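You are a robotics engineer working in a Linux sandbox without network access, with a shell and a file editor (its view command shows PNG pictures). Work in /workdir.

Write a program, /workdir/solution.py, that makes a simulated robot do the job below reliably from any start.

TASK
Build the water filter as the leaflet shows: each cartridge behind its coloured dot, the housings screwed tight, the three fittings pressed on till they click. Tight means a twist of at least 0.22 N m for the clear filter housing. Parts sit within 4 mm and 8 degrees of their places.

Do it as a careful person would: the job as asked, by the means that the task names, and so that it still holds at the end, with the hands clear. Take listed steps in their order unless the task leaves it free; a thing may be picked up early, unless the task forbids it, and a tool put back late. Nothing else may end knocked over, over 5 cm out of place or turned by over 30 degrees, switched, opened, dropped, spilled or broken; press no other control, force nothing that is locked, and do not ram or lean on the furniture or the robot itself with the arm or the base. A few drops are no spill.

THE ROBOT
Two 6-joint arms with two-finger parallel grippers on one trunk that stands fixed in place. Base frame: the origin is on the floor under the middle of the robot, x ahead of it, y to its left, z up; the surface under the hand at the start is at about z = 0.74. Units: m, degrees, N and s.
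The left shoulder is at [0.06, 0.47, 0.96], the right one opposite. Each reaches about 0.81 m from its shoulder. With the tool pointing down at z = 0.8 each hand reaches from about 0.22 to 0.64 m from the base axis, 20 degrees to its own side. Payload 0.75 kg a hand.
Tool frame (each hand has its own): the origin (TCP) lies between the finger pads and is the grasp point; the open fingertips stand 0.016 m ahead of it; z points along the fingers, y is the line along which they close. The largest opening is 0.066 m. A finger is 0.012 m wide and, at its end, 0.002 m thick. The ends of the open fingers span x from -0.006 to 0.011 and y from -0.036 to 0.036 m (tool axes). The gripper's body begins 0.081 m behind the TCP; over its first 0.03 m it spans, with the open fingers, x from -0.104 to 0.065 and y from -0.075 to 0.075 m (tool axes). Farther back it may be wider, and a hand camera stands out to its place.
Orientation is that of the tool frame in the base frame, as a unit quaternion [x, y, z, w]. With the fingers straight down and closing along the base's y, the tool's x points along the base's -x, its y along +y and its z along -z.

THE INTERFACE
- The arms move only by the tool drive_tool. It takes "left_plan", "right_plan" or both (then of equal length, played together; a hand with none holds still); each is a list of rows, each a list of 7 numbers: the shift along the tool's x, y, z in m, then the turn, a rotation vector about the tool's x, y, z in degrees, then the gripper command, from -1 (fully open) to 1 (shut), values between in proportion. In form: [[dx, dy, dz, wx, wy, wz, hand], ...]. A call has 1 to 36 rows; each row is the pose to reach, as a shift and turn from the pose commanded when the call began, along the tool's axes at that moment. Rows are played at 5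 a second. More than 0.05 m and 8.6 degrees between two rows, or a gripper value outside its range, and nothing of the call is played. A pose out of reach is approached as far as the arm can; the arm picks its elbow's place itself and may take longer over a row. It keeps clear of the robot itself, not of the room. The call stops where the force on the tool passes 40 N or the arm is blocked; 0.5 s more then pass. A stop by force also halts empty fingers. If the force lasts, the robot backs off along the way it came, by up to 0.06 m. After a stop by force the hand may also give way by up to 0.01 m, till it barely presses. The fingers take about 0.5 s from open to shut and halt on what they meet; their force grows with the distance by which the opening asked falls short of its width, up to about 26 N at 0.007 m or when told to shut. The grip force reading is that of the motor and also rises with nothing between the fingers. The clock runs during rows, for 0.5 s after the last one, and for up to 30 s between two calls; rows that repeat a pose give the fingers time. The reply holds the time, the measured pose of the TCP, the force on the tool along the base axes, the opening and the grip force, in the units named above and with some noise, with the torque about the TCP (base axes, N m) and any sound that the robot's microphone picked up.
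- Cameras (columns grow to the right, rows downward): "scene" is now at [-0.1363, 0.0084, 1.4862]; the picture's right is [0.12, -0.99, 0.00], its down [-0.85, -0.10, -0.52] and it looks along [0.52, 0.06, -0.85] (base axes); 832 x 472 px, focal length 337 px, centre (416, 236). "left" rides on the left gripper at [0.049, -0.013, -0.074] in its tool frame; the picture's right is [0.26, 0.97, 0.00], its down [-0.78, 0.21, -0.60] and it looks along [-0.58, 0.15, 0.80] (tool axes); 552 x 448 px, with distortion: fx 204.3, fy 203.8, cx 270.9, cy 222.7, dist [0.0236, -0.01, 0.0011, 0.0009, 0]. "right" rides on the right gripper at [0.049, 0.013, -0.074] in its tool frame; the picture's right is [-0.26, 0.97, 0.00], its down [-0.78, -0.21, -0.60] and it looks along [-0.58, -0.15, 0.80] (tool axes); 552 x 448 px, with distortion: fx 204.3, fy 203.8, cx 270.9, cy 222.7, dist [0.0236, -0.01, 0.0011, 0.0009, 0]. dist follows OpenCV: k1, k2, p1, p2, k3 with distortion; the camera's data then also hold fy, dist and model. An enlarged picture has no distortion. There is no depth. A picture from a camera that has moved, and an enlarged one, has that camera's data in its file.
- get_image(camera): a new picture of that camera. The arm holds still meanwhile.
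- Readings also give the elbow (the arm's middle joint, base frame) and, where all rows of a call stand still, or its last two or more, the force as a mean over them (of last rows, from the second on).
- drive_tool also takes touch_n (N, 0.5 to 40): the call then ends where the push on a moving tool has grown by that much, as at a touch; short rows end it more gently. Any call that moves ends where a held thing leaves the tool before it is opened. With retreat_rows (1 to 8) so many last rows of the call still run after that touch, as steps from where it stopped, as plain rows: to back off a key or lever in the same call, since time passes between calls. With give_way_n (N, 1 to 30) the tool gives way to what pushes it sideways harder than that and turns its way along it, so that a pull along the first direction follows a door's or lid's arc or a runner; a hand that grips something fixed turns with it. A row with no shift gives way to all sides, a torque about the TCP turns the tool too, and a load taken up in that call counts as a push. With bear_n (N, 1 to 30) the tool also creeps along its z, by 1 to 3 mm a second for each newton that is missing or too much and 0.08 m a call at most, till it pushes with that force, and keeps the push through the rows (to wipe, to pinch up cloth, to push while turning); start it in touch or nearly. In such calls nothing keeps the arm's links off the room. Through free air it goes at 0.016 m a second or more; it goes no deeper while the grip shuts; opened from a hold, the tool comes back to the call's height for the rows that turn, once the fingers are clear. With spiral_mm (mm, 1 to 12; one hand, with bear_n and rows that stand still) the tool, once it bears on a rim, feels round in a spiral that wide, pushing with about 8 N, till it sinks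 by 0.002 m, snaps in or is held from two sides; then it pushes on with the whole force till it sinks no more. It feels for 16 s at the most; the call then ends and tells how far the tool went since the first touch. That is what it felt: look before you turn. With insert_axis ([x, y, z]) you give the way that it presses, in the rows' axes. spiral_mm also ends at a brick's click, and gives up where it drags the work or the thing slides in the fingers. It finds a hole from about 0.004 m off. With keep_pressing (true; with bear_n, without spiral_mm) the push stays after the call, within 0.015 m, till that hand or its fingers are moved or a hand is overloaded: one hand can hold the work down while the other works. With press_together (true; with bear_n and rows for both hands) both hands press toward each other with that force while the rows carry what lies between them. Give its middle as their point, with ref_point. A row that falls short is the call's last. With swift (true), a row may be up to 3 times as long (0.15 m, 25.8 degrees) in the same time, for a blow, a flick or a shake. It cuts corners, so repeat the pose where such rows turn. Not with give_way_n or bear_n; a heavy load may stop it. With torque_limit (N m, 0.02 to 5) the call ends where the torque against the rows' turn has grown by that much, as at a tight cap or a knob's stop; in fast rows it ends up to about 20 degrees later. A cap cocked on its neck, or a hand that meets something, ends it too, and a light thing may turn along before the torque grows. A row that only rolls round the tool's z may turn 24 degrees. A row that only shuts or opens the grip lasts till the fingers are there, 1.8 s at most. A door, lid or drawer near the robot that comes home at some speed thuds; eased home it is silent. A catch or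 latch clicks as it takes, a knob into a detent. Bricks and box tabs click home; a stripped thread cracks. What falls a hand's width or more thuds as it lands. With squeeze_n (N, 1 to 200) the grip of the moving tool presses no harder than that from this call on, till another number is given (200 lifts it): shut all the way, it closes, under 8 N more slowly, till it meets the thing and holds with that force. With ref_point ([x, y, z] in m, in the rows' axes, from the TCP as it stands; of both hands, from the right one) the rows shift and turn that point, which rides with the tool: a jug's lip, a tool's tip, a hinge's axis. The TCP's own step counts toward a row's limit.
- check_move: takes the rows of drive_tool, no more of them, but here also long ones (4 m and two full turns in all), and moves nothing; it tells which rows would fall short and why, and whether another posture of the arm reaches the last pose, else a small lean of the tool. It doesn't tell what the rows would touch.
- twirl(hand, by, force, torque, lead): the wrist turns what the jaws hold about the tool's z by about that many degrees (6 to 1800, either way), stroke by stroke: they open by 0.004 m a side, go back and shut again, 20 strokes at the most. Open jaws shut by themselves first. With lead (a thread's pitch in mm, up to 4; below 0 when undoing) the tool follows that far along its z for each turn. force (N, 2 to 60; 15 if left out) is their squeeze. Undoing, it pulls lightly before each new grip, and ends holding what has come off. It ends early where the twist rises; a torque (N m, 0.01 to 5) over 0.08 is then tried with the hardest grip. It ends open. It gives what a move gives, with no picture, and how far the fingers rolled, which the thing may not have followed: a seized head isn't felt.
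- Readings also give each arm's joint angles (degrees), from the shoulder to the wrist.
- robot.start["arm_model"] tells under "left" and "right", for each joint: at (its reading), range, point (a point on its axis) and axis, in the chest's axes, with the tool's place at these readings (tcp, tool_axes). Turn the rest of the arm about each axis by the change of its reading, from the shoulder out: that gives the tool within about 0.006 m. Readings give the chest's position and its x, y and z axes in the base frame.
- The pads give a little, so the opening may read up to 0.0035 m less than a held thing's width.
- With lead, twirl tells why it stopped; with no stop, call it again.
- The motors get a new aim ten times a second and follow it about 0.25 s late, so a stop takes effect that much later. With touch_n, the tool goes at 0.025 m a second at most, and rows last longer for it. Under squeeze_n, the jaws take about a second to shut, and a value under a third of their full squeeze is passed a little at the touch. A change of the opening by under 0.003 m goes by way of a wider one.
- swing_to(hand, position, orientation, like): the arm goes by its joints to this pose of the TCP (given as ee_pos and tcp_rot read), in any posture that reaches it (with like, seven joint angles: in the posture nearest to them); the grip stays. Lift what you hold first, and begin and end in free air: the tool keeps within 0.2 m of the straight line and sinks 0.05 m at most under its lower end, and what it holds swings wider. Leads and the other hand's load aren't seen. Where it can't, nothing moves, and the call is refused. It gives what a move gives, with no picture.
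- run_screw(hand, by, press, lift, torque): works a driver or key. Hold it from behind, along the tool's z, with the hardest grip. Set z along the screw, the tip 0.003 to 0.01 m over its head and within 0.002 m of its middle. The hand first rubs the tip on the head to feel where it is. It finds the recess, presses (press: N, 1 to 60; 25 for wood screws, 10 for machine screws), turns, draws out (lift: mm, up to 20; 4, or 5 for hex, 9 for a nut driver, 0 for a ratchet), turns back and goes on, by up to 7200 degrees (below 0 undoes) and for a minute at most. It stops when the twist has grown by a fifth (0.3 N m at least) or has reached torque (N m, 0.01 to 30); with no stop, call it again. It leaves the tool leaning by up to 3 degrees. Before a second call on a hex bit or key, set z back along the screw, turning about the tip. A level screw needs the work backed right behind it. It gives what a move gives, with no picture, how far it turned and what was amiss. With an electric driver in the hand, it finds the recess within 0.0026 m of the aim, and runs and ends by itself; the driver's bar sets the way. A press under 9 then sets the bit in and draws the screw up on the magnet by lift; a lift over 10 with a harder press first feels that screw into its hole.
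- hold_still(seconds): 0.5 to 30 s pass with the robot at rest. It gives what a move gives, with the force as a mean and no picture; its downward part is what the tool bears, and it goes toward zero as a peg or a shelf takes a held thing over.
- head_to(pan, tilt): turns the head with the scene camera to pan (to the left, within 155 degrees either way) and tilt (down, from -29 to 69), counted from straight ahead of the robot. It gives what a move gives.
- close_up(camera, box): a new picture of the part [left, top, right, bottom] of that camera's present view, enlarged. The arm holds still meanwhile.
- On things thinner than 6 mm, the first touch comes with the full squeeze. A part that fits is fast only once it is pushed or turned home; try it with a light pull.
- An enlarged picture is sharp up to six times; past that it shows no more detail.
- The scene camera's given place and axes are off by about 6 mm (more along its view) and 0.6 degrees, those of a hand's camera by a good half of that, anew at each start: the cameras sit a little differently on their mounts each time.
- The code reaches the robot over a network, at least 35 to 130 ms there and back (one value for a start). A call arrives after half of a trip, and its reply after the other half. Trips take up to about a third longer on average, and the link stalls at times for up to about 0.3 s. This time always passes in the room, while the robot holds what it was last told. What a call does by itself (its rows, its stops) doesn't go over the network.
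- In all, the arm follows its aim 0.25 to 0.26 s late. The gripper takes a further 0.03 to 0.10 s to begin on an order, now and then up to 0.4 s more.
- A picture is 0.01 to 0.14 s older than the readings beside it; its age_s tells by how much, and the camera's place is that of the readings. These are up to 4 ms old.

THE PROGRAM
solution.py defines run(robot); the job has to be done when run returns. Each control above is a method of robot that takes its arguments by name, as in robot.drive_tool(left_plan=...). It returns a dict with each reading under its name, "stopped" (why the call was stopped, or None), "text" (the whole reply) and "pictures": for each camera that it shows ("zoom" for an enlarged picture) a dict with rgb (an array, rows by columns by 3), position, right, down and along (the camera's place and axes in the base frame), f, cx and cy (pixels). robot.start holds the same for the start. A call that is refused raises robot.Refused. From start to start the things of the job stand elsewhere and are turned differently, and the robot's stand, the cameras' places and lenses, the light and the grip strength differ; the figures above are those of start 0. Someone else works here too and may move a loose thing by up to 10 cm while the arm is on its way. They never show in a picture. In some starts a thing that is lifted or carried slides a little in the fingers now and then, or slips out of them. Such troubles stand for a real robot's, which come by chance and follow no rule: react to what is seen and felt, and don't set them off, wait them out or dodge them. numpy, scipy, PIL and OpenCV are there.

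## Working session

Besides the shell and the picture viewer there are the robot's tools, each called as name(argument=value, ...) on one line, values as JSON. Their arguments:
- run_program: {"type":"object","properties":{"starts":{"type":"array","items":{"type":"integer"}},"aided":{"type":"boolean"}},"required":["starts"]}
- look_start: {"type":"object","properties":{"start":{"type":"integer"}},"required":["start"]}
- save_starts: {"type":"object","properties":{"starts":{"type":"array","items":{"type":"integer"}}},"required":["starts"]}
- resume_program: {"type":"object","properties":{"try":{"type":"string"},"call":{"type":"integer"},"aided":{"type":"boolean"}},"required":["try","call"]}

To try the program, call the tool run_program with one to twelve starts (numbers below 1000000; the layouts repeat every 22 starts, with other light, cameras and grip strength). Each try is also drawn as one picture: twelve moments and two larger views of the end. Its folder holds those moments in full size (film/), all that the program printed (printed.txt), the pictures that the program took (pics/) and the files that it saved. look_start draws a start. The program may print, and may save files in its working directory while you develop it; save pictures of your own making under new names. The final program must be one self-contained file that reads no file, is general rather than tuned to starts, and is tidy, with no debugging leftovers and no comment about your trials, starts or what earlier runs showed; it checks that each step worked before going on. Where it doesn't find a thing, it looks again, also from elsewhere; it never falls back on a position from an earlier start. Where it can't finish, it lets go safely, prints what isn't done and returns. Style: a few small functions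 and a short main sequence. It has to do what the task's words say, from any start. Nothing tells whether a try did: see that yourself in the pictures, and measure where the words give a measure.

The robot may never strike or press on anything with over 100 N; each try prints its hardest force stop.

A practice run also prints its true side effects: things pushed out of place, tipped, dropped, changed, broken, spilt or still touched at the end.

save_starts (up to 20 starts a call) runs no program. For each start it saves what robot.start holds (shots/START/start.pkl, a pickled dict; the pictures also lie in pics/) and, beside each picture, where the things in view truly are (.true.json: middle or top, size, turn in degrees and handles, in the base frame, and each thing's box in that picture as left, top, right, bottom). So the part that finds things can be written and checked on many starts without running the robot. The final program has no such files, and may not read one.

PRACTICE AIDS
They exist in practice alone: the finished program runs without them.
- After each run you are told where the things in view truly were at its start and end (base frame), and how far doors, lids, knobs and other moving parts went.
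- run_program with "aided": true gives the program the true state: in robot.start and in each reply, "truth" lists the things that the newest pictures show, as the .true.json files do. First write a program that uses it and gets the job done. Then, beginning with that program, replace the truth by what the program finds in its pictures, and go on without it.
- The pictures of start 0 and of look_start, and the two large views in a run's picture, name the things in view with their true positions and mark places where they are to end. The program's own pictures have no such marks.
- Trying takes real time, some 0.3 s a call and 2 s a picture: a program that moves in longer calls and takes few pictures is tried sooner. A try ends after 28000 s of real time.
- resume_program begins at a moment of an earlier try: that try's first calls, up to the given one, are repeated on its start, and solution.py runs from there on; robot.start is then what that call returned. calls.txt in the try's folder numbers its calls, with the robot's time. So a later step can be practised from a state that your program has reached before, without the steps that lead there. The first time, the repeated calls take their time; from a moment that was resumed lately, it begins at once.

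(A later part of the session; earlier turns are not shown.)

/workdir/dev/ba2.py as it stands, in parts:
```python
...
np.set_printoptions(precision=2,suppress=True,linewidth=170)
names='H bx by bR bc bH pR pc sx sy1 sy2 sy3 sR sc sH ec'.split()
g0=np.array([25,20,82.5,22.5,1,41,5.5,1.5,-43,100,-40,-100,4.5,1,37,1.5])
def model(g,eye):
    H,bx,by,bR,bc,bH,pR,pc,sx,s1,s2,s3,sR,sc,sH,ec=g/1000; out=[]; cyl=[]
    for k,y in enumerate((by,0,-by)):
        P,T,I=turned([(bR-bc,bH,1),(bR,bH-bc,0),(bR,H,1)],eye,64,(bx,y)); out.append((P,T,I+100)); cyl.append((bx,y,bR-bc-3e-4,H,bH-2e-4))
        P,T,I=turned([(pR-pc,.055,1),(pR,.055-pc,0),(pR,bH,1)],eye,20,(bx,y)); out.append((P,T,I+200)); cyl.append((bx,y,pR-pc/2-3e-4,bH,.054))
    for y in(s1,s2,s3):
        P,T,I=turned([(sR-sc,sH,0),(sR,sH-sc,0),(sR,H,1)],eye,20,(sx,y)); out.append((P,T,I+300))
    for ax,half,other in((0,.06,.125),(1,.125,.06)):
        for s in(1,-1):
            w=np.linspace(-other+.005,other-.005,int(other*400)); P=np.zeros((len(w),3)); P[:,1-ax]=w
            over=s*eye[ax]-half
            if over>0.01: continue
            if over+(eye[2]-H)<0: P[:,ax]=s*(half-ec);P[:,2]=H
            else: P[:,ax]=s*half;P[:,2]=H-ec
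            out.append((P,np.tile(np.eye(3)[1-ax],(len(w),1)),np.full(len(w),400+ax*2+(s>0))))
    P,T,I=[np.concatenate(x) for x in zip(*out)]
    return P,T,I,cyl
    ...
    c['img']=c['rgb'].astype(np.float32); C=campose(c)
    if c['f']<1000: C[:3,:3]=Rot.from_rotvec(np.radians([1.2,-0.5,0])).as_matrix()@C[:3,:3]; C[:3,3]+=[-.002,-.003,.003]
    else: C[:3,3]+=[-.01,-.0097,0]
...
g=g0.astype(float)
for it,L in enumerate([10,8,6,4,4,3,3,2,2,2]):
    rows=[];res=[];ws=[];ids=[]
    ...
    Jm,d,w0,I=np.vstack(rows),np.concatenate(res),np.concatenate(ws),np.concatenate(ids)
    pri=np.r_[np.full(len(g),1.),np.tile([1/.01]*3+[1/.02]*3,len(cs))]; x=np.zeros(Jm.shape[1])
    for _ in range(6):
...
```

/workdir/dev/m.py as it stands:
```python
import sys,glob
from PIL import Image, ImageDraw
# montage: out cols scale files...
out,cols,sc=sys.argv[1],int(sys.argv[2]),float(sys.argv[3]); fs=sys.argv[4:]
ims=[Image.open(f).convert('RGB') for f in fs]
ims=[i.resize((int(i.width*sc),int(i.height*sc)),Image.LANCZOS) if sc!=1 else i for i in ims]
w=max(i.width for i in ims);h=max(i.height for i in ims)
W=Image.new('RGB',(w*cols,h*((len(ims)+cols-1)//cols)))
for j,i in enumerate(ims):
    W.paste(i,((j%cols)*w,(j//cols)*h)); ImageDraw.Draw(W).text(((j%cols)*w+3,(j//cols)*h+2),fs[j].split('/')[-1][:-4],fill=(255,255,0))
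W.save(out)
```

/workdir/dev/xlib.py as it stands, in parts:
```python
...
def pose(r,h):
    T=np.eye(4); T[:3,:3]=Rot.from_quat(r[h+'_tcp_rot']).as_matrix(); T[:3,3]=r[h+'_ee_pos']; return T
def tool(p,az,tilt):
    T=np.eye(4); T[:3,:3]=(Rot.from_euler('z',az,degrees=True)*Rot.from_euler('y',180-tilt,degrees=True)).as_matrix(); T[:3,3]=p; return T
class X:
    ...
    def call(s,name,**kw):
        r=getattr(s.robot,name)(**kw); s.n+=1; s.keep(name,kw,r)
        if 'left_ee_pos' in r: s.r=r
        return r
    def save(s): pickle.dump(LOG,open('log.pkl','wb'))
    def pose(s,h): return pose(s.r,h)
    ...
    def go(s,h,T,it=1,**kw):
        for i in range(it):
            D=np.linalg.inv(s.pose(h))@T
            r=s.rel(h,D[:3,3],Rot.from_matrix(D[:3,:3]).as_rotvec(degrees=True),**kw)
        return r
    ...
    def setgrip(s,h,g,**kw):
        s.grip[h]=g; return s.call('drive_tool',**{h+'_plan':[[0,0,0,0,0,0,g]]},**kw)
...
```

View /workdir/pics/a.png

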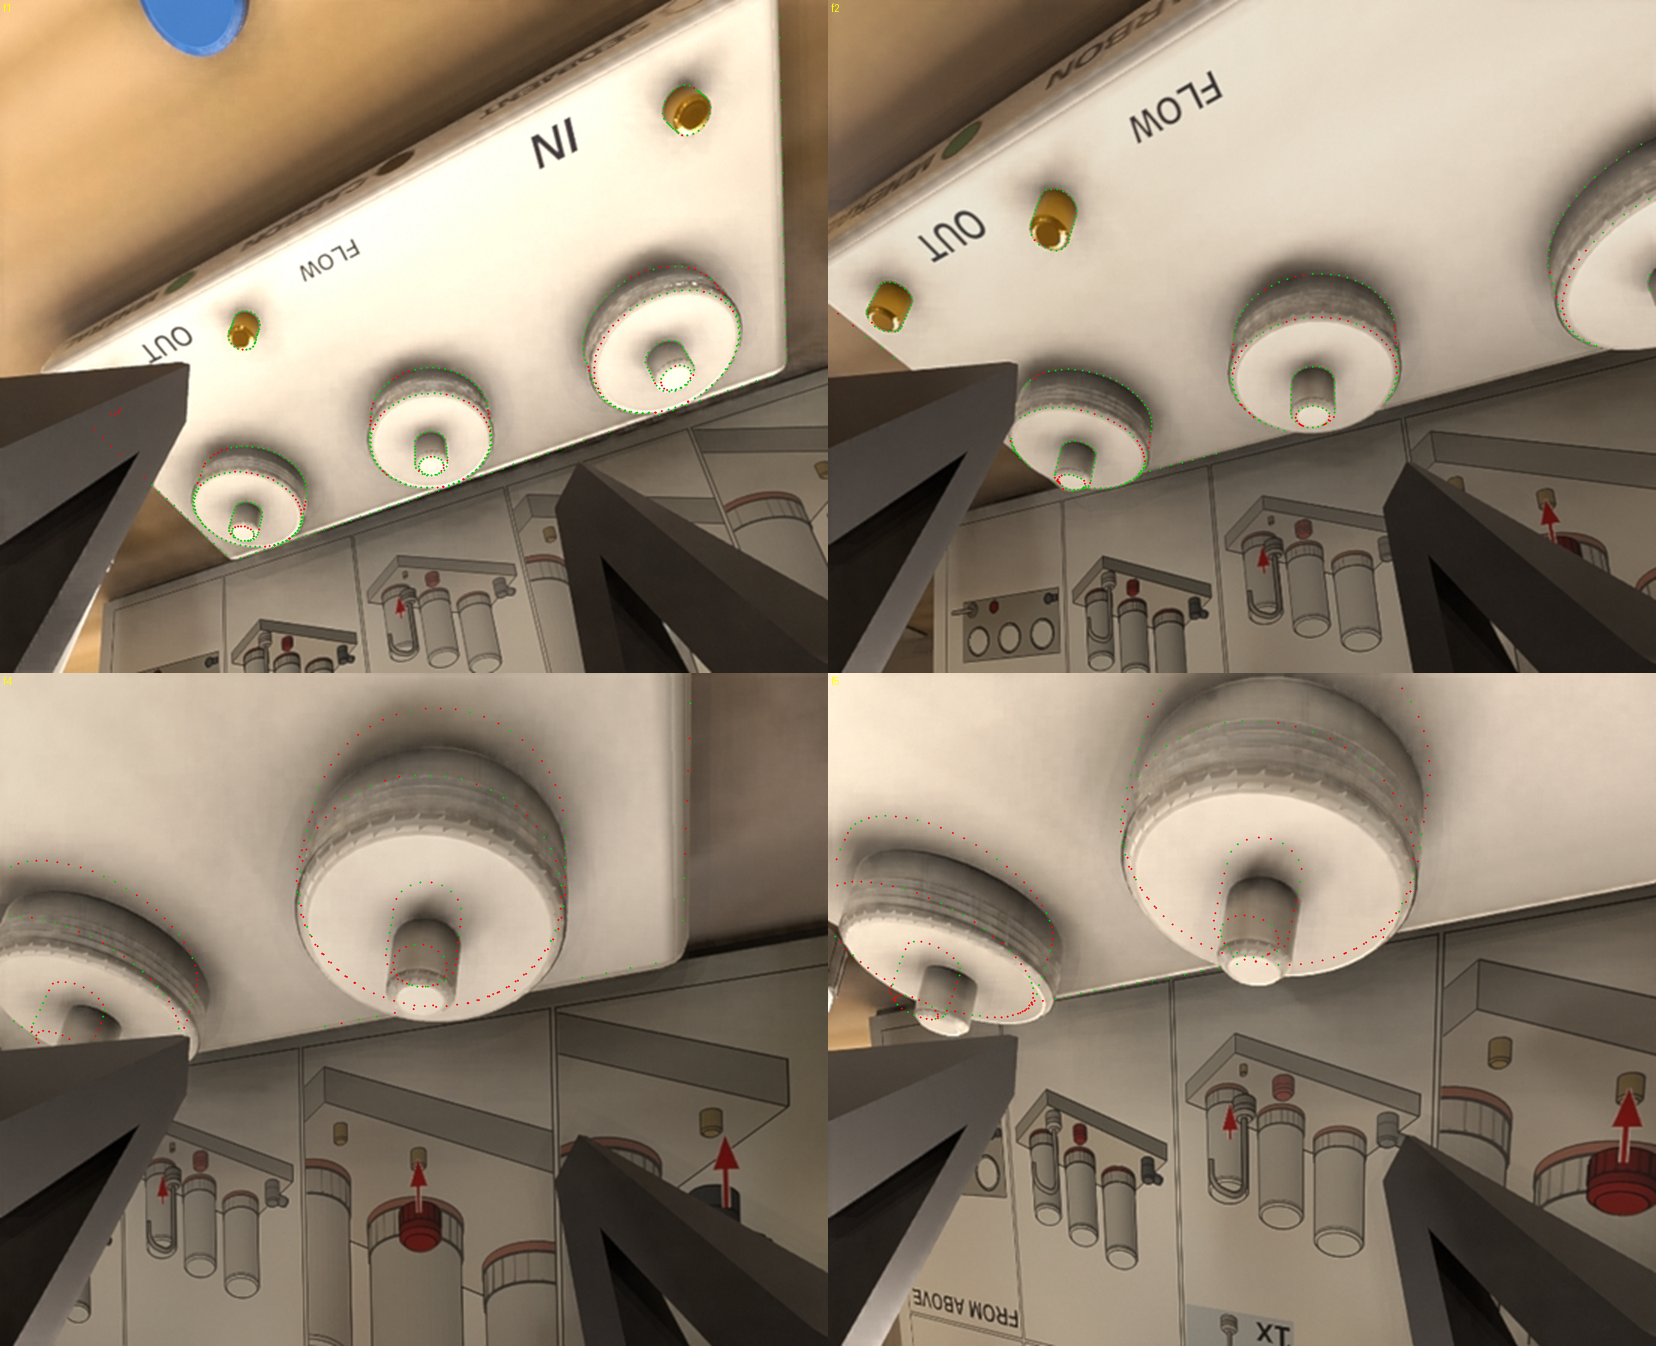

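```bash
cd /workdir; python3 - <<'EOF'
s=open('dev/ba2.py').read()
s=s.replace("sR sc sH ec'","sR sc sH ec bc2 pc2 ec2 pH'").replace("g0=np.array([25,20,82.5,22.5,1,41,5.5,1.5,-43,100,-40,-100,4.5,1,37,1.5])","g0=np.array([26,21,83,22.7,1.5,42,5.7,1.6,-42,100,-40,-100,4.4,.8,37,2,2,1.6,2,55])")
s=s.replace("sR,sc,sH,ec=g/1000","sR,sc,sH,ec,bc2,pc2,ec2,pH=g/1000").replace("(bR,bH-bc,0)","(bR,bH-bc2,0)").replace("(pR-pc,.055,1),(pR,.055-pc,0)","(pR-pc,pH,1),(pR,pH-pc2,0)").replace("P[:,2]=H-ec","P[:,2]=H-ec2")
s=s.replace("[1.2,-0.5,0]","[0.9,-1.8,-0.5]").replace("[-.002,-.003,.003]","[-.005,0,.001]")
s=s.replace("pri=np.r_[np.full(len(g),1.)","pg=np.full(len(g),1.); pg[[9,11,19]]=1e3; pri=np.r_[pg")
s=s.replace("[10,8,6,4,4,3,3,2,2,2]","[10,8,6,4,4,4,3,3,3,3,2,2,2,2,2]")
open('dev/ba2.py','w').write(s)
EOF
python3 dev/ba2.py; python3 dev/m.py pics/a.png 2 0.75 pics/f{4,5}.png
```

```text
{'H': 28.0, 'bx': 21.77, 'by': 83.08, 'bR': 23.19, 'bc': 1.13, 'bH': 42.66, 'pR': 5.8, 'pc': 1.43, 'sx': -42.22, 'sy1': 100.0, 'sy2': -39.97, 'sy3': -100.0, 'sR': 4.38, 'sc': 1.82, 'sH': 39.72, 'ec': 3.36, 'bc2': 5.51, 'pc2': 1.38, 'ec2': 3.51, 'pH': 55.0}
100 2302 med -0.05 mad 0.44 | 101 172 med 0.39 mad 0.82 | 102 1138 med -0.05 mad 0.24 | 110 148 med 0.08 mad 0.55 | 111 308 med 0.40 mad 0.73 | 200 715 med -0.16 mad 0.55 | 201 293 med -0.14 mad 0.46 | 202 350 med 0.20 mad 0.22 | 210 42 med 0.04 mad 0.34 | 211 377 med 0.09 mad 0.27 | 300 38 med 0.21 mad 0.45 | 301 256 med -0.02 mad 0.32 | 302 226 med 0.15 mad 0.23 | 310 30 med -0.03 mad 0.32 | 311 359 med 0.02 mad 0.13 | 400 4 med 0.32 mad 0.34 | 401 411 med -0.01 mad 0.09 | 402 194 med -0.06 mad 0.17 | 403 159 med -0.23 mad 0.25 | 
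008_zoom.png [-1.   -1.75  3.77] [ 1.33 -0.92 -0.11]
013_zoom.png [-2.41 -0.51  1.48] [ 1.02 -1.25 -0.33]
019_zoom.png [-3.84  0.31  0.6 ] [ 0.77 -1.36 -0.69]
025_zoom.png [-5.32 -1.25  0.5 ] [ 0.73 -1.44 -0.97]
030_zoom.png [1.91 0.33 5.68] [ 0.44  2.84 -0.65]
036_zoom.png [2.02 0.52 3.91] [ 0.27  2.61 -1.43]
047_zoom.png [-3.01 -1.11  1.06] [ 0.95 -1.42 -0.17]
053_zoom.png [-0.69 -1.71  2.96] [ 0.93 -1.28 -0.1 ]
058_zoom.png [-2.28  0.77  1.29] [ 1.03 -1.2  -0.36]
009_zoom.png [0.14 0.71 0.87] [-0.88  0.4   0.11]
012_left.png [-0.96 -0.89  3.09] [ 1.11 -0.78 -0.27]
018_left.png [-3.18  0.13  1.26] [ 0.85 -1.11 -0.67]
024_left.png [-5.46 -1.23  0.67] [ 0.75 -1.48 -0.94]
029_left.png [-5.38  0.33  0.81] [ 0.75 -1.03 -1.  ]
035_left.png [-5.08  0.19  0.02] [ 0.69 -1.1  -1.03]
```

View /workdir/pics/a.png

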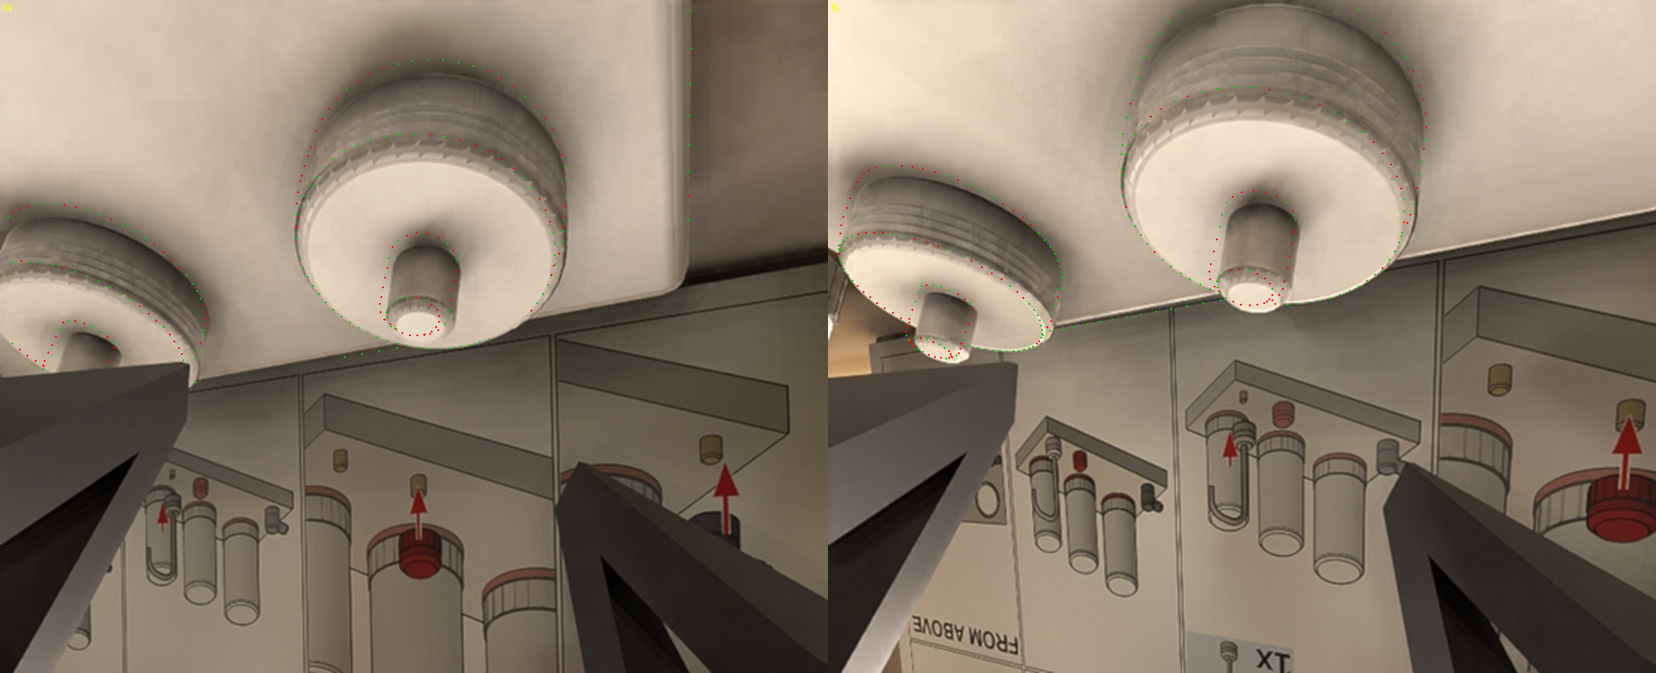

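```bash
cd /workdir; cat > dev/e3.py <<'EOF'
def run(robot):
    x=X(robot)
    try:
        b=[t for t in robot.start['truth'] if 'base' in t['name']][0]['centre']
        x.go('left',tool([0.28,0.38,1.05],-20,0)); x.go('right',tool([0.28,-0.38,1.05],20,0))
        x.call('head_to',pan=0,tilt=47)
        x.call('get_image',camera='scene')
        for p in ([b[0],b[1],0.77],[b[0]-0.05,b[1]+0.2,0.77],[b[0]-0.05,b[1]-0.2,0.77]):
            c=x.call('get_image',camera='scene')['pictures']['scene'] if p[1]==b[1] else c
            q=np.array([c['right'],c['down'],c['along']])@(np.array(p)-c['position']); u=q[:2]/q[2]*c['f']+[c['cx'],c['cy']]
            w=70 if p[1]==b[1] else 150
            x.call('close_up',camera='scene',box=[int(v) for v in(u[0]-w,u[1]-w*.567,u[0]+w,u[1]+w*.567)])
        for h,s in(('left',1),('right',-1)):
            sh=np.array([0.06,0.47*s]); 
            x.go(h,tool([0.35,0.2*s,1.0],-30*s,0))
            for g in(-1,-0.3,0.5,-1):
                x.setgrip(h,g); x.call('hold_still',seconds=0.5); x.call('get_image',camera=h)
            for dx,dy,z,daz,t in [(-0.10,0.10,0.97,0,5),(-0.06,0.06,0.93,30,15),(-0.05,0.0,0.93,-30,30),(0.0,0.07,0.87,0,30),(-0.04,0.02,0.87,25,40),(-0.04,0.06,0.87,-25,25),(-0.02,0.0,0.86,0,42),(-0.12,0.0,0.95,45,10),(-0.12,0.1,0.95,-60,5)]:
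                p=np.array([b[0]+dx,b[1]+dy*s,z]); v=p[:2]-sh; az=np.degrees(np.arctan2(v[1],v[0]))+daz*s
                T=tool(p,az,t); W=p-0.2*T[:3,2]
                if np.linalg.norm(W-[0.06,0.47*s,0.96])>0.595: continue
                x.go(h,tool([*x.pose(h)[:2,3],0.95],az,t)); x.go(h,T,it=2); x.call('hold_still',seconds=0.5)
                x.call('close_up',camera=h,box=[96,0,456,292])
            x.go(h,tool([*x.pose(h)[:2,3],0.99],az,t)); x.go(h,tool([0.28,0.38*s,1.05],-20*s,0))
    finally: x.save()
EOF
cat dev/xlib.py dev/e3.py > solution.py
```

```text
(no output)
```

run_program(starts=[0,1,7,8,12,15], aided=true)

```text
start 0: the program ran to its end; ended at 115 s after 113 calls; force stops 0; side effects: none; picture: runs/007_start0/film.png
truly, at the start (base frame, m): water filter base middle [0.507, 0.076, 0.767], turned -89.0 degrees; orange sealing ring middle [0.347, 0.317, 0.743], turned 85.0 degrees; white cartridge middle [0.546, 0.245, 0.79], turned 0.0 degrees; blue end piece middle [0.315, 0.142, 0.746], turned 149.0 degrees; orange sealing ring middle [0.302, 0.236, 0.743], turned 93.0 degrees; black cartridge middle [0.42, 0.304, 0.79], turned 93.0 degrees; blue end piece middle [0.285, -0.016, 0.746], turned 125.0 degrees; orange sealing ring middle [0.311, 0.068, 0.743], turned 18.0 degrees; green cartridge middle [0.539, 0.34, 0.79], turned 69.0 degrees; blue end piece middle [0.388, 0.069, 0.746], turned 65.0 degrees; clear filter housing middle [0.529, -0.134, 0.802], turned -172.0 degrees; clear filter housing middle [0.504, -0.244, 0.802], turned 126.0 degrees; clear filter housing middle [0.369, -0.066, 0.802], turned 66.0 degrees; grey inlet elbow middle [0.382, 0.153, 0.755], turned 144.0 degrees; red flow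 knob middle [0.386, -0.186, 0.75], turned -17.0 degrees; swan neck spout middle [0.3, -0.173, 0.81], turned -85.0 degrees
truly, at the end (base frame, m): water filter base middle [0.507, 0.076, 0.767], turned -89.0 degrees; orange sealing ring middle [0.347, 0.317, 0.743], turned 85.0 degrees; white cartridge middle [0.546, 0.245, 0.79], turned 0.0 degrees; blue end piece middle [0.315, 0.142, 0.746], turned 149.0 degrees; orange sealing ring middle [0.302, 0.236, 0.743], turned 93.0 degrees; black cartridge middle [0.42, 0.304, 0.79], turned 93.0 degrees; blue end piece middle [0.285, -0.016, 0.746], turned 125.0 degrees; orange sealing ring middle [0.311, 0.068, 0.743], turned 18.0 degrees; green cartridge middle [0.539, 0.34, 0.79], turned 69.0 degrees; blue end piece middle [0.388, 0.069, 0.746], turned 65.0 degrees; clear filter housing middle [0.529, -0.134, 0.802], turned -172.0 degrees; clear filter housing middle [0.504, -0.244, 0.802], turned 126.0 degrees; clear filter housing middle [0.369, -0.066, 0.802], turned 66.0 degrees; grey inlet elbow middle [0.382, 0.153, 0.755], turned 144.0 degrees; red flow knob middle [0.386, -0.186, 0.75], turned -17.0 degrees; swan neck spout middle [0.3, -0.173, 0.81], turned -85.0 degrees

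start 1: the program ran to its end; ended at 129 s after 123 calls; force stops 0; side effects: none; picture: runs/007_start1/film.png
truly, at the start (base frame, m): water filter base middle [0.495, -0.04, 0.767], turned -90.0 degrees; orange sealing ring middle [0.3, 0.228, 0.743], turned -122.0 degrees; white cartridge middle [0.512, 0.127, 0.79], turned 95.0 degrees; blue end piece middle [0.382, 0.079, 0.746], turned 171.0 degrees; orange sealing ring middle [0.305, 0.093, 0.743], turned -53.0 degrees; black cartridge middle [0.417, 0.242, 0.79], turned 88.0 degrees; blue end piece middle [0.405, 0.162, 0.746], turned 133.0 degrees; orange sealing ring middle [0.291, 0.001, 0.743], turned 80.0 degrees; green cartridge middle [0.493, 0.208, 0.79], turned 87.0 degrees; blue end piece middle [0.361, -0.162, 0.746], turned 53.0 degrees; clear filter housing middle [0.523, -0.258, 0.802], turned 82.0 degrees; clear filter housing middle [0.324, -0.272, 0.802], turned 65.0 degrees; clear filter housing middle [0.427, -0.252, 0.802], turned 127.0 degrees; grey inlet elbow middle [0.37, 0.018, 0.755], turned 147.0 degrees; red flow knob middle [0.334, -0.1, 0.75], turned 0.0 degrees; swan neck spout middle [0.648, -0.321, 0.81], turned 129.0 degrees
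truly, at the end (base frame, m): water filter base middle [0.495, -0.04, 0.767], turned -90.0 degrees; orange sealing ring middle [0.3, 0.228, 0.743], turned -122.0 degrees; white cartridge middle [0.512, 0.127, 0.79], turned 95.0 degrees; blue end piece middle [0.382, 0.079, 0.746], turned 171.0 degrees; orange sealing ring middle [0.305, 0.093, 0.743], turned -53.0 degrees; black cartridge middle [0.417, 0.242, 0.79], turned 88.0 degrees; blue end piece middle [0.405, 0.162, 0.746], turned 133.0 degrees; orange sealing ring middle [0.291, 0.001, 0.743], turned 80.0 degrees; green cartridge middle [0.493, 0.208, 0.79], turned 87.0 degrees; blue end piece middle [0.361, -0.162, 0.746], turned 53.0 degrees; clear filter housing middle [0.523, -0.258, 0.802], turned 82.0 degrees; clear filter housing middle [0.324, -0.272, 0.802], turned 65.0 degrees; clear filter housing middle [0.427, -0.252, 0.802], turned 127.0 degrees; grey inlet elbow middle [0.37, 0.018, 0.755], turned 147.0 degrees; red flow knob middle [0.334, -0.1, 0.75], turned 0.0 degrees; swan neck spout middle [0.648, -0.321, 0.81], turned 129.0 degrees

start 7: the program ran to its end; ended at 138 s after 128 calls; force stops 0; side effects: none; picture: runs/007_start7/film.png
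truly, at the start (base frame, m): water filter base middle [0.448, -0.006, 0.767], turned -89.0 degrees; orange sealing ring middle [0.359, 0.241, 0.743], turned -2.0 degrees; white cartridge middle [0.443, 0.187, 0.79], turned -123.0 degrees; blue end piece middle [0.234, -0.005, 0.746], turned -7.0 degrees; orange sealing ring middle [0.267, 0.266, 0.743], turned 5.0 degrees; black cartridge middle [0.374, 0.171, 0.79], turned 74.0 degrees; blue end piece middle [0.251, 0.047, 0.746], turned 82.0 degrees; orange sealing ring middle [0.247, 0.126, 0.743], turned 80.0 degrees; green cartridge middle [0.434, 0.28, 0.79], turned 124.0 degrees; blue end piece middle [0.342, -0.019, 0.746], turned 84.0 degrees; clear filter housing middle [0.476, -0.197, 0.802], turned 89.0 degrees; clear filter housing middle [0.45, -0.297, 0.802], turned 78.0 degrees; clear filter housing middle [0.308, -0.089, 0.802], turned 106.0 degrees; grey inlet elbow middle [0.381, -0.292, 0.755], turned -151.0 degrees; red flow knob middle [0.313, -0.283, 0.75], turned -115.0 degrees; swan neck spout middle [0.26, -0.223, 0.81], turned -95.0 degrees
truly, at the end (base frame, m): water filter base middle [0.448, -0.006, 0.767], turned -89.0 degrees; orange sealing ring middle [0.359, 0.241, 0.743], turned -2.0 degrees; white cartridge middle [0.443, 0.187, 0.79], turned -123.0 degrees; blue end piece middle [0.234, -0.005, 0.746], turned -7.0 degrees; orange sealing ring middle [0.267, 0.266, 0.743], turned 5.0 degrees; black cartridge middle [0.374, 0.171, 0.79], turned 74.0 degrees; blue end piece middle [0.251, 0.047, 0.746], turned 82.0 degrees; orange sealing ring middle [0.247, 0.126, 0.743], turned 80.0 degrees; green cartridge middle [0.434, 0.28, 0.79], turned 124.0 degrees; blue end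 piece middle [0.342, -0.019, 0.746], turned 84.0 degrees; clear filter housing middle [0.476, -0.197, 0.802], turned 89.0 degrees; clear filter housing middle [0.45, -0.297, 0.802], turned 78.0 degrees; clear filter housing middle [0.308, -0.089, 0.802], turned 106.0 degrees; grey inlet elbow middle [0.381, -0.292, 0.755], turned -151.0 degrees; red flow knob middle [0.313, -0.283, 0.75], turned -115.0 degrees; swan neck spout middle [0.26, -0.223, 0.81], turned -95.0 degrees

start 8: the program ran to its end; ended at 88 s after 83 calls; force stops 0; side effects: none; picture: runs/007_start8/film.png
truly, at the start (base frame, m): water filter base middle [0.504, -0.131, 0.767], turned -89.0 degrees; orange sealing ring middle [0.345, 0.107, 0.743], turned 87.0 degrees; white cartridge middle [0.5, 0.049, 0.79], turned -144.0 degrees; blue end piece middle [0.413, 0.033, 0.746], turned -157.0 degrees; orange sealing ring middle [0.331, 0.028, 0.743], turned 92.0 degrees; black cartridge middle [0.436, 0.126, 0.79], turned 72.0 degrees; blue end piece middle [0.396, -0.084, 0.746], turned 81.0 degrees; orange sealing ring middle [0.316, -0.092, 0.743], turned -45.0 degrees; green cartridge middle [0.606, 0.113, 0.79], turned 101.0 degrees; blue end piece middle [0.403, -0.182, 0.746], turned 108.0 degrees; clear filter housing middle [0.522, -0.333, 0.802], turned 96.0 degrees; clear filter housing middle [0.413, -0.408, 0.802], turned 99.0 degrees; clear filter housing middle [0.403, -0.318, 0.802], turned 91.0 degrees; grey inlet elbow middle [0.334, -0.204, 0.755], turned -73.0 degrees; red flow knob middle [0.279, -0.213, 0.75], turned -16.0 degrees; swan neck spout middle [0.308, -0.399, 0.81], turned 131.0 degrees
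truly, at the end (base frame, m): water filter base middle [0.504, -0.131, 0.767], turned -89.0 degrees; orange sealing ring middle [0.345, 0.107, 0.743], turned 87.0 degrees; white cartridge middle [0.5, 0.049, 0.79], turned -144.0 degrees; blue end piece middle [0.413, 0.033, 0.746], turned -157.0 degrees; orange sealing ring middle [0.331, 0.028, 0.743], turned 92.0 degrees; black cartridge middle [0.436, 0.126, 0.79], turned 72.0 degrees; blue end piece middle [0.396, -0.084, 0.746], turned 81.0 degrees; orange sealing ring middle [0.316, -0.092, 0.743], turned -45.0 degrees; green cartridge middle [0.606, 0.113, 0.79], turned 101.0 degrees; blue end piece middle [0.403, -0.182, 0.746], turned 108.0 degrees; clear filter housing middle [0.522, -0.333, 0.802], turned 96.0 degrees; clear filter housing middle [0.413, -0.408, 0.802], turned 99.0 degrees; clear filter housing middle [0.403, -0.318, 0.802], turned 91.0 degrees; grey inlet elbow middle [0.334, -0.204, 0.755], turned -73.0 degrees; red flow knob middle [0.279, -0.213, 0.75], turned -16.0 degrees; swan neck spout middle [0.308, -0.399, 0.81], turned 131.0 degrees

start 12: the program ran to its end; ended at 134 s after 128 calls; force stops 0; side effects: none; picture: runs/007_start12/film.png
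truly, at the start (base frame, m): water filter base middle [0.495, 0.01, 0.767], turned -90.0 degrees; orange sealing ring middle [0.297, 0.273, 0.743], turned 4.0 degrees; white cartridge middle [0.524, 0.175, 0.79], turned 98.0 degrees; blue end piece middle [0.311, 0.084, 0.746], turned 106.0 degrees; orange sealing ring middle [0.346, 0.186, 0.743], turned 79.0 degrees; black cartridge middle [0.393, 0.274, 0.79], turned 104.0 degrees; blue end piece middle [0.431, 0.172, 0.746], turned 101.0 degrees; orange sealing ring middle [0.266, -0.145, 0.743], turned 131.0 degrees; green cartridge middle [0.595, 0.265, 0.79], turned 118.0 degrees; blue end piece middle [0.378, -0.061, 0.746], turned 144.0 degrees; clear filter housing middle [0.525, -0.171, 0.802], turned 20.0 degrees; clear filter housing middle [0.563, -0.285, 0.802], turned 56.0 degrees; clear filter housing middle [0.379, -0.146, 0.802], turned 91.0 degrees; grey inlet elbow middle [0.318, -0.049, 0.755], turned 4.0 degrees; red flow knob middle [0.425, -0.217, 0.75], turned 151.0 degrees; swan neck spout middle [0.3, -0.263, 0.81], turned -141.0 degrees
truly, at the end (base frame, m): water filter base middle [0.495, 0.01, 0.767], turned -90.0 degrees; orange sealing ring middle [0.297, 0.273, 0.743], turned 4.0 degrees; white cartridge middle [0.524, 0.175, 0.79], turned 98.0 degrees; blue end piece middle [0.311, 0.084, 0.746], turned 106.0 degrees; orange sealing ring middle [0.346, 0.186, 0.743], turned 79.0 degrees; black cartridge middle [0.393, 0.274, 0.79], turned 104.0 degrees; blue end piece middle [0.431, 0.172, 0.746], turned 101.0 degrees; orange sealing ring middle [0.266, -0.145, 0.743], turned 131.0 degrees; green cartridge middle [0.595, 0.265, 0.79], turned 118.0 degrees; blue end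 piece middle [0.378, -0.061, 0.746], turned 144.0 degrees; clear filter housing middle [0.525, -0.171, 0.802], turned 20.0 degrees; clear filter housing middle [0.563, -0.285, 0.802], turned 56.0 degrees; clear filter housing middle [0.379, -0.146, 0.802], turned 91.0 degrees; grey inlet elbow middle [0.318, -0.049, 0.755], turned 4.0 degrees; red flow knob middle [0.425, -0.217, 0.75], turned 151.0 degrees; swan neck spout middle [0.3, -0.263, 0.81], turned -141.0 degrees

start 15: the program ran to its end; ended at 125 s after 123 calls; force stops 0; side effects: none; picture: runs/007_start15/film.png
truly, at the start (base frame, m): water filter base middle [0.495, -0.04, 0.767], turned -90.0 degrees; orange sealing ring middle [0.275, 0.222, 0.743], turned 58.0 degrees; white cartridge middle [0.519, 0.122, 0.79], turned 89.0 degrees; blue end piece middle [0.438, 0.168, 0.746], turned 46.0 degrees; orange sealing ring middle [0.304, 0.11, 0.743], turned -153.0 degrees; black cartridge middle [0.371, 0.233, 0.79], turned 94.0 degrees; blue end piece middle [0.658, 0.233, 0.746], turned -29.0 degrees; orange sealing ring middle [0.313, 0.023, 0.743], turned -174.0 degrees; green cartridge middle [0.5, 0.199, 0.79], turned 108.0 degrees; blue end piece middle [0.257, -0.154, 0.746], turned -3.0 degrees; clear filter housing middle [0.536, -0.247, 0.802], turned 99.0 degrees; clear filter housing middle [0.383, -0.291, 0.802], turned 77.0 degrees; clear filter housing middle [0.337, -0.159, 0.802], turned 90.0 degrees; grey inlet elbow middle [0.336, -0.063, 0.755], turned -47.0 degrees; red flow knob middle [0.293, -0.304, 0.75], turned -79.0 degrees; swan neck spout middle [0.394, 0.023, 0.81], turned -72.0 degrees
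truly, at the end (base frame, m): water filter base middle [0.495, -0.04, 0.767], turned -90.0 degrees; orange sealing ring middle [0.275, 0.222, 0.743], turned 58.0 degrees; white cartridge middle [0.519, 0.122, 0.79], turned 89.0 degrees; blue end piece middle [0.438, 0.168, 0.746], turned 46.0 degrees; orange sealing ring middle [0.304, 0.11, 0.743], turned -153.0 degrees; black cartridge middle [0.371, 0.233, 0.79], turned 94.0 degrees; blue end piece middle [0.658, 0.233, 0.746], turned -29.0 degrees; orange sealing ring middle [0.313, 0.023, 0.743], turned -174.0 degrees; green cartridge middle [0.5, 0.199, 0.79], turned 108.0 degrees; blue end piece middle [0.257, -0.154, 0.746], turned -3.0 degrees; clear filter housing middle [0.536, -0.247, 0.802], turned 99.0 degrees; clear filter housing middle [0.383, -0.291, 0.802], turned 77.0 degrees; clear filter housing middle [0.337, -0.159, 0.802], turned 90.0 degrees; grey inlet elbow middle [0.336, -0.063, 0.755], turned -47.0 degrees; red flow knob middle [0.293, -0.304, 0.75], turned -79.0 degrees; swan neck spout middle [0.394, 0.023, 0.81], turned -72.0 degrees
```

```bash
cd /workdir
ls runs/007_start1/pics/*.png | tr '\n' ' '; python3 - <<'EOF'
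from PIL import Image
import glob
fs=sorted(glob.glob('runs/007_start1/pics/*left.png'))[1:4]+sorted(glob.glob('runs/007_start1/pics/*right.png'))[1:2]
W=Image.new('RGB',(1600,1200))
for j,f in enumerate(fs):
    im=Image.open(f).point(lambda v:255*(v/255)**0.7).crop((70,120,470,420)).resize((800,600),Image.BICUBIC); W.paste(im,((j%2)*800,(j//2)*600))
W.save('pics/a.png')
EOF
```

```text
runs/007_start1/pics/000_left.png runs/007_start1/pics/000_right.png runs/007_start1/pics/000_scene.png runs/007_start1/pics/005_scene.png runs/007_start1/pics/006_scene.png runs/007_start1/pics/007_zoom.png runs/007_start1/pics/008_zoom.png runs/007_start1/pics/009_zoom.png runs/007_start1/pics/013_left.png runs/007_start1/pics/017_left.png runs/007_start1/pics/020_left.png runs/007_start1/pics/024_left.png runs/007_start1/pics/029_zoom.png runs/007_start1/pics/035_zoom.png runs/007_start1/pics/041_zoom.png runs/007_start1/pics/047_zoom.png runs/007_start1/pics/053_zoom.png runs/007_start1/pics/059_zoom.png runs/007_start1/pics/065_zoom.png runs/007_start1/pics/071_zoom.png runs/007_start1/pics/078_right.png runs/007_start1/pics/082_right.png runs/007_start1/pics/085_right.png runs/007_start1/pics/088_right.png runs/007_start1/pics/094_zoom.png runs/007_start1/pics/100_zoom.png runs/007_start1/pics/106_zoom.png runs/007_start1/pics/112_zoom.png runs/007_start1/pics/118_zoom.png runs/007_start1/pics/124_zoom.png runs/007_start1/pics/130_zoom.png runs/007_start1/pics/135_zoom.png runs/007_start1/pics/141_zoom.png 
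```

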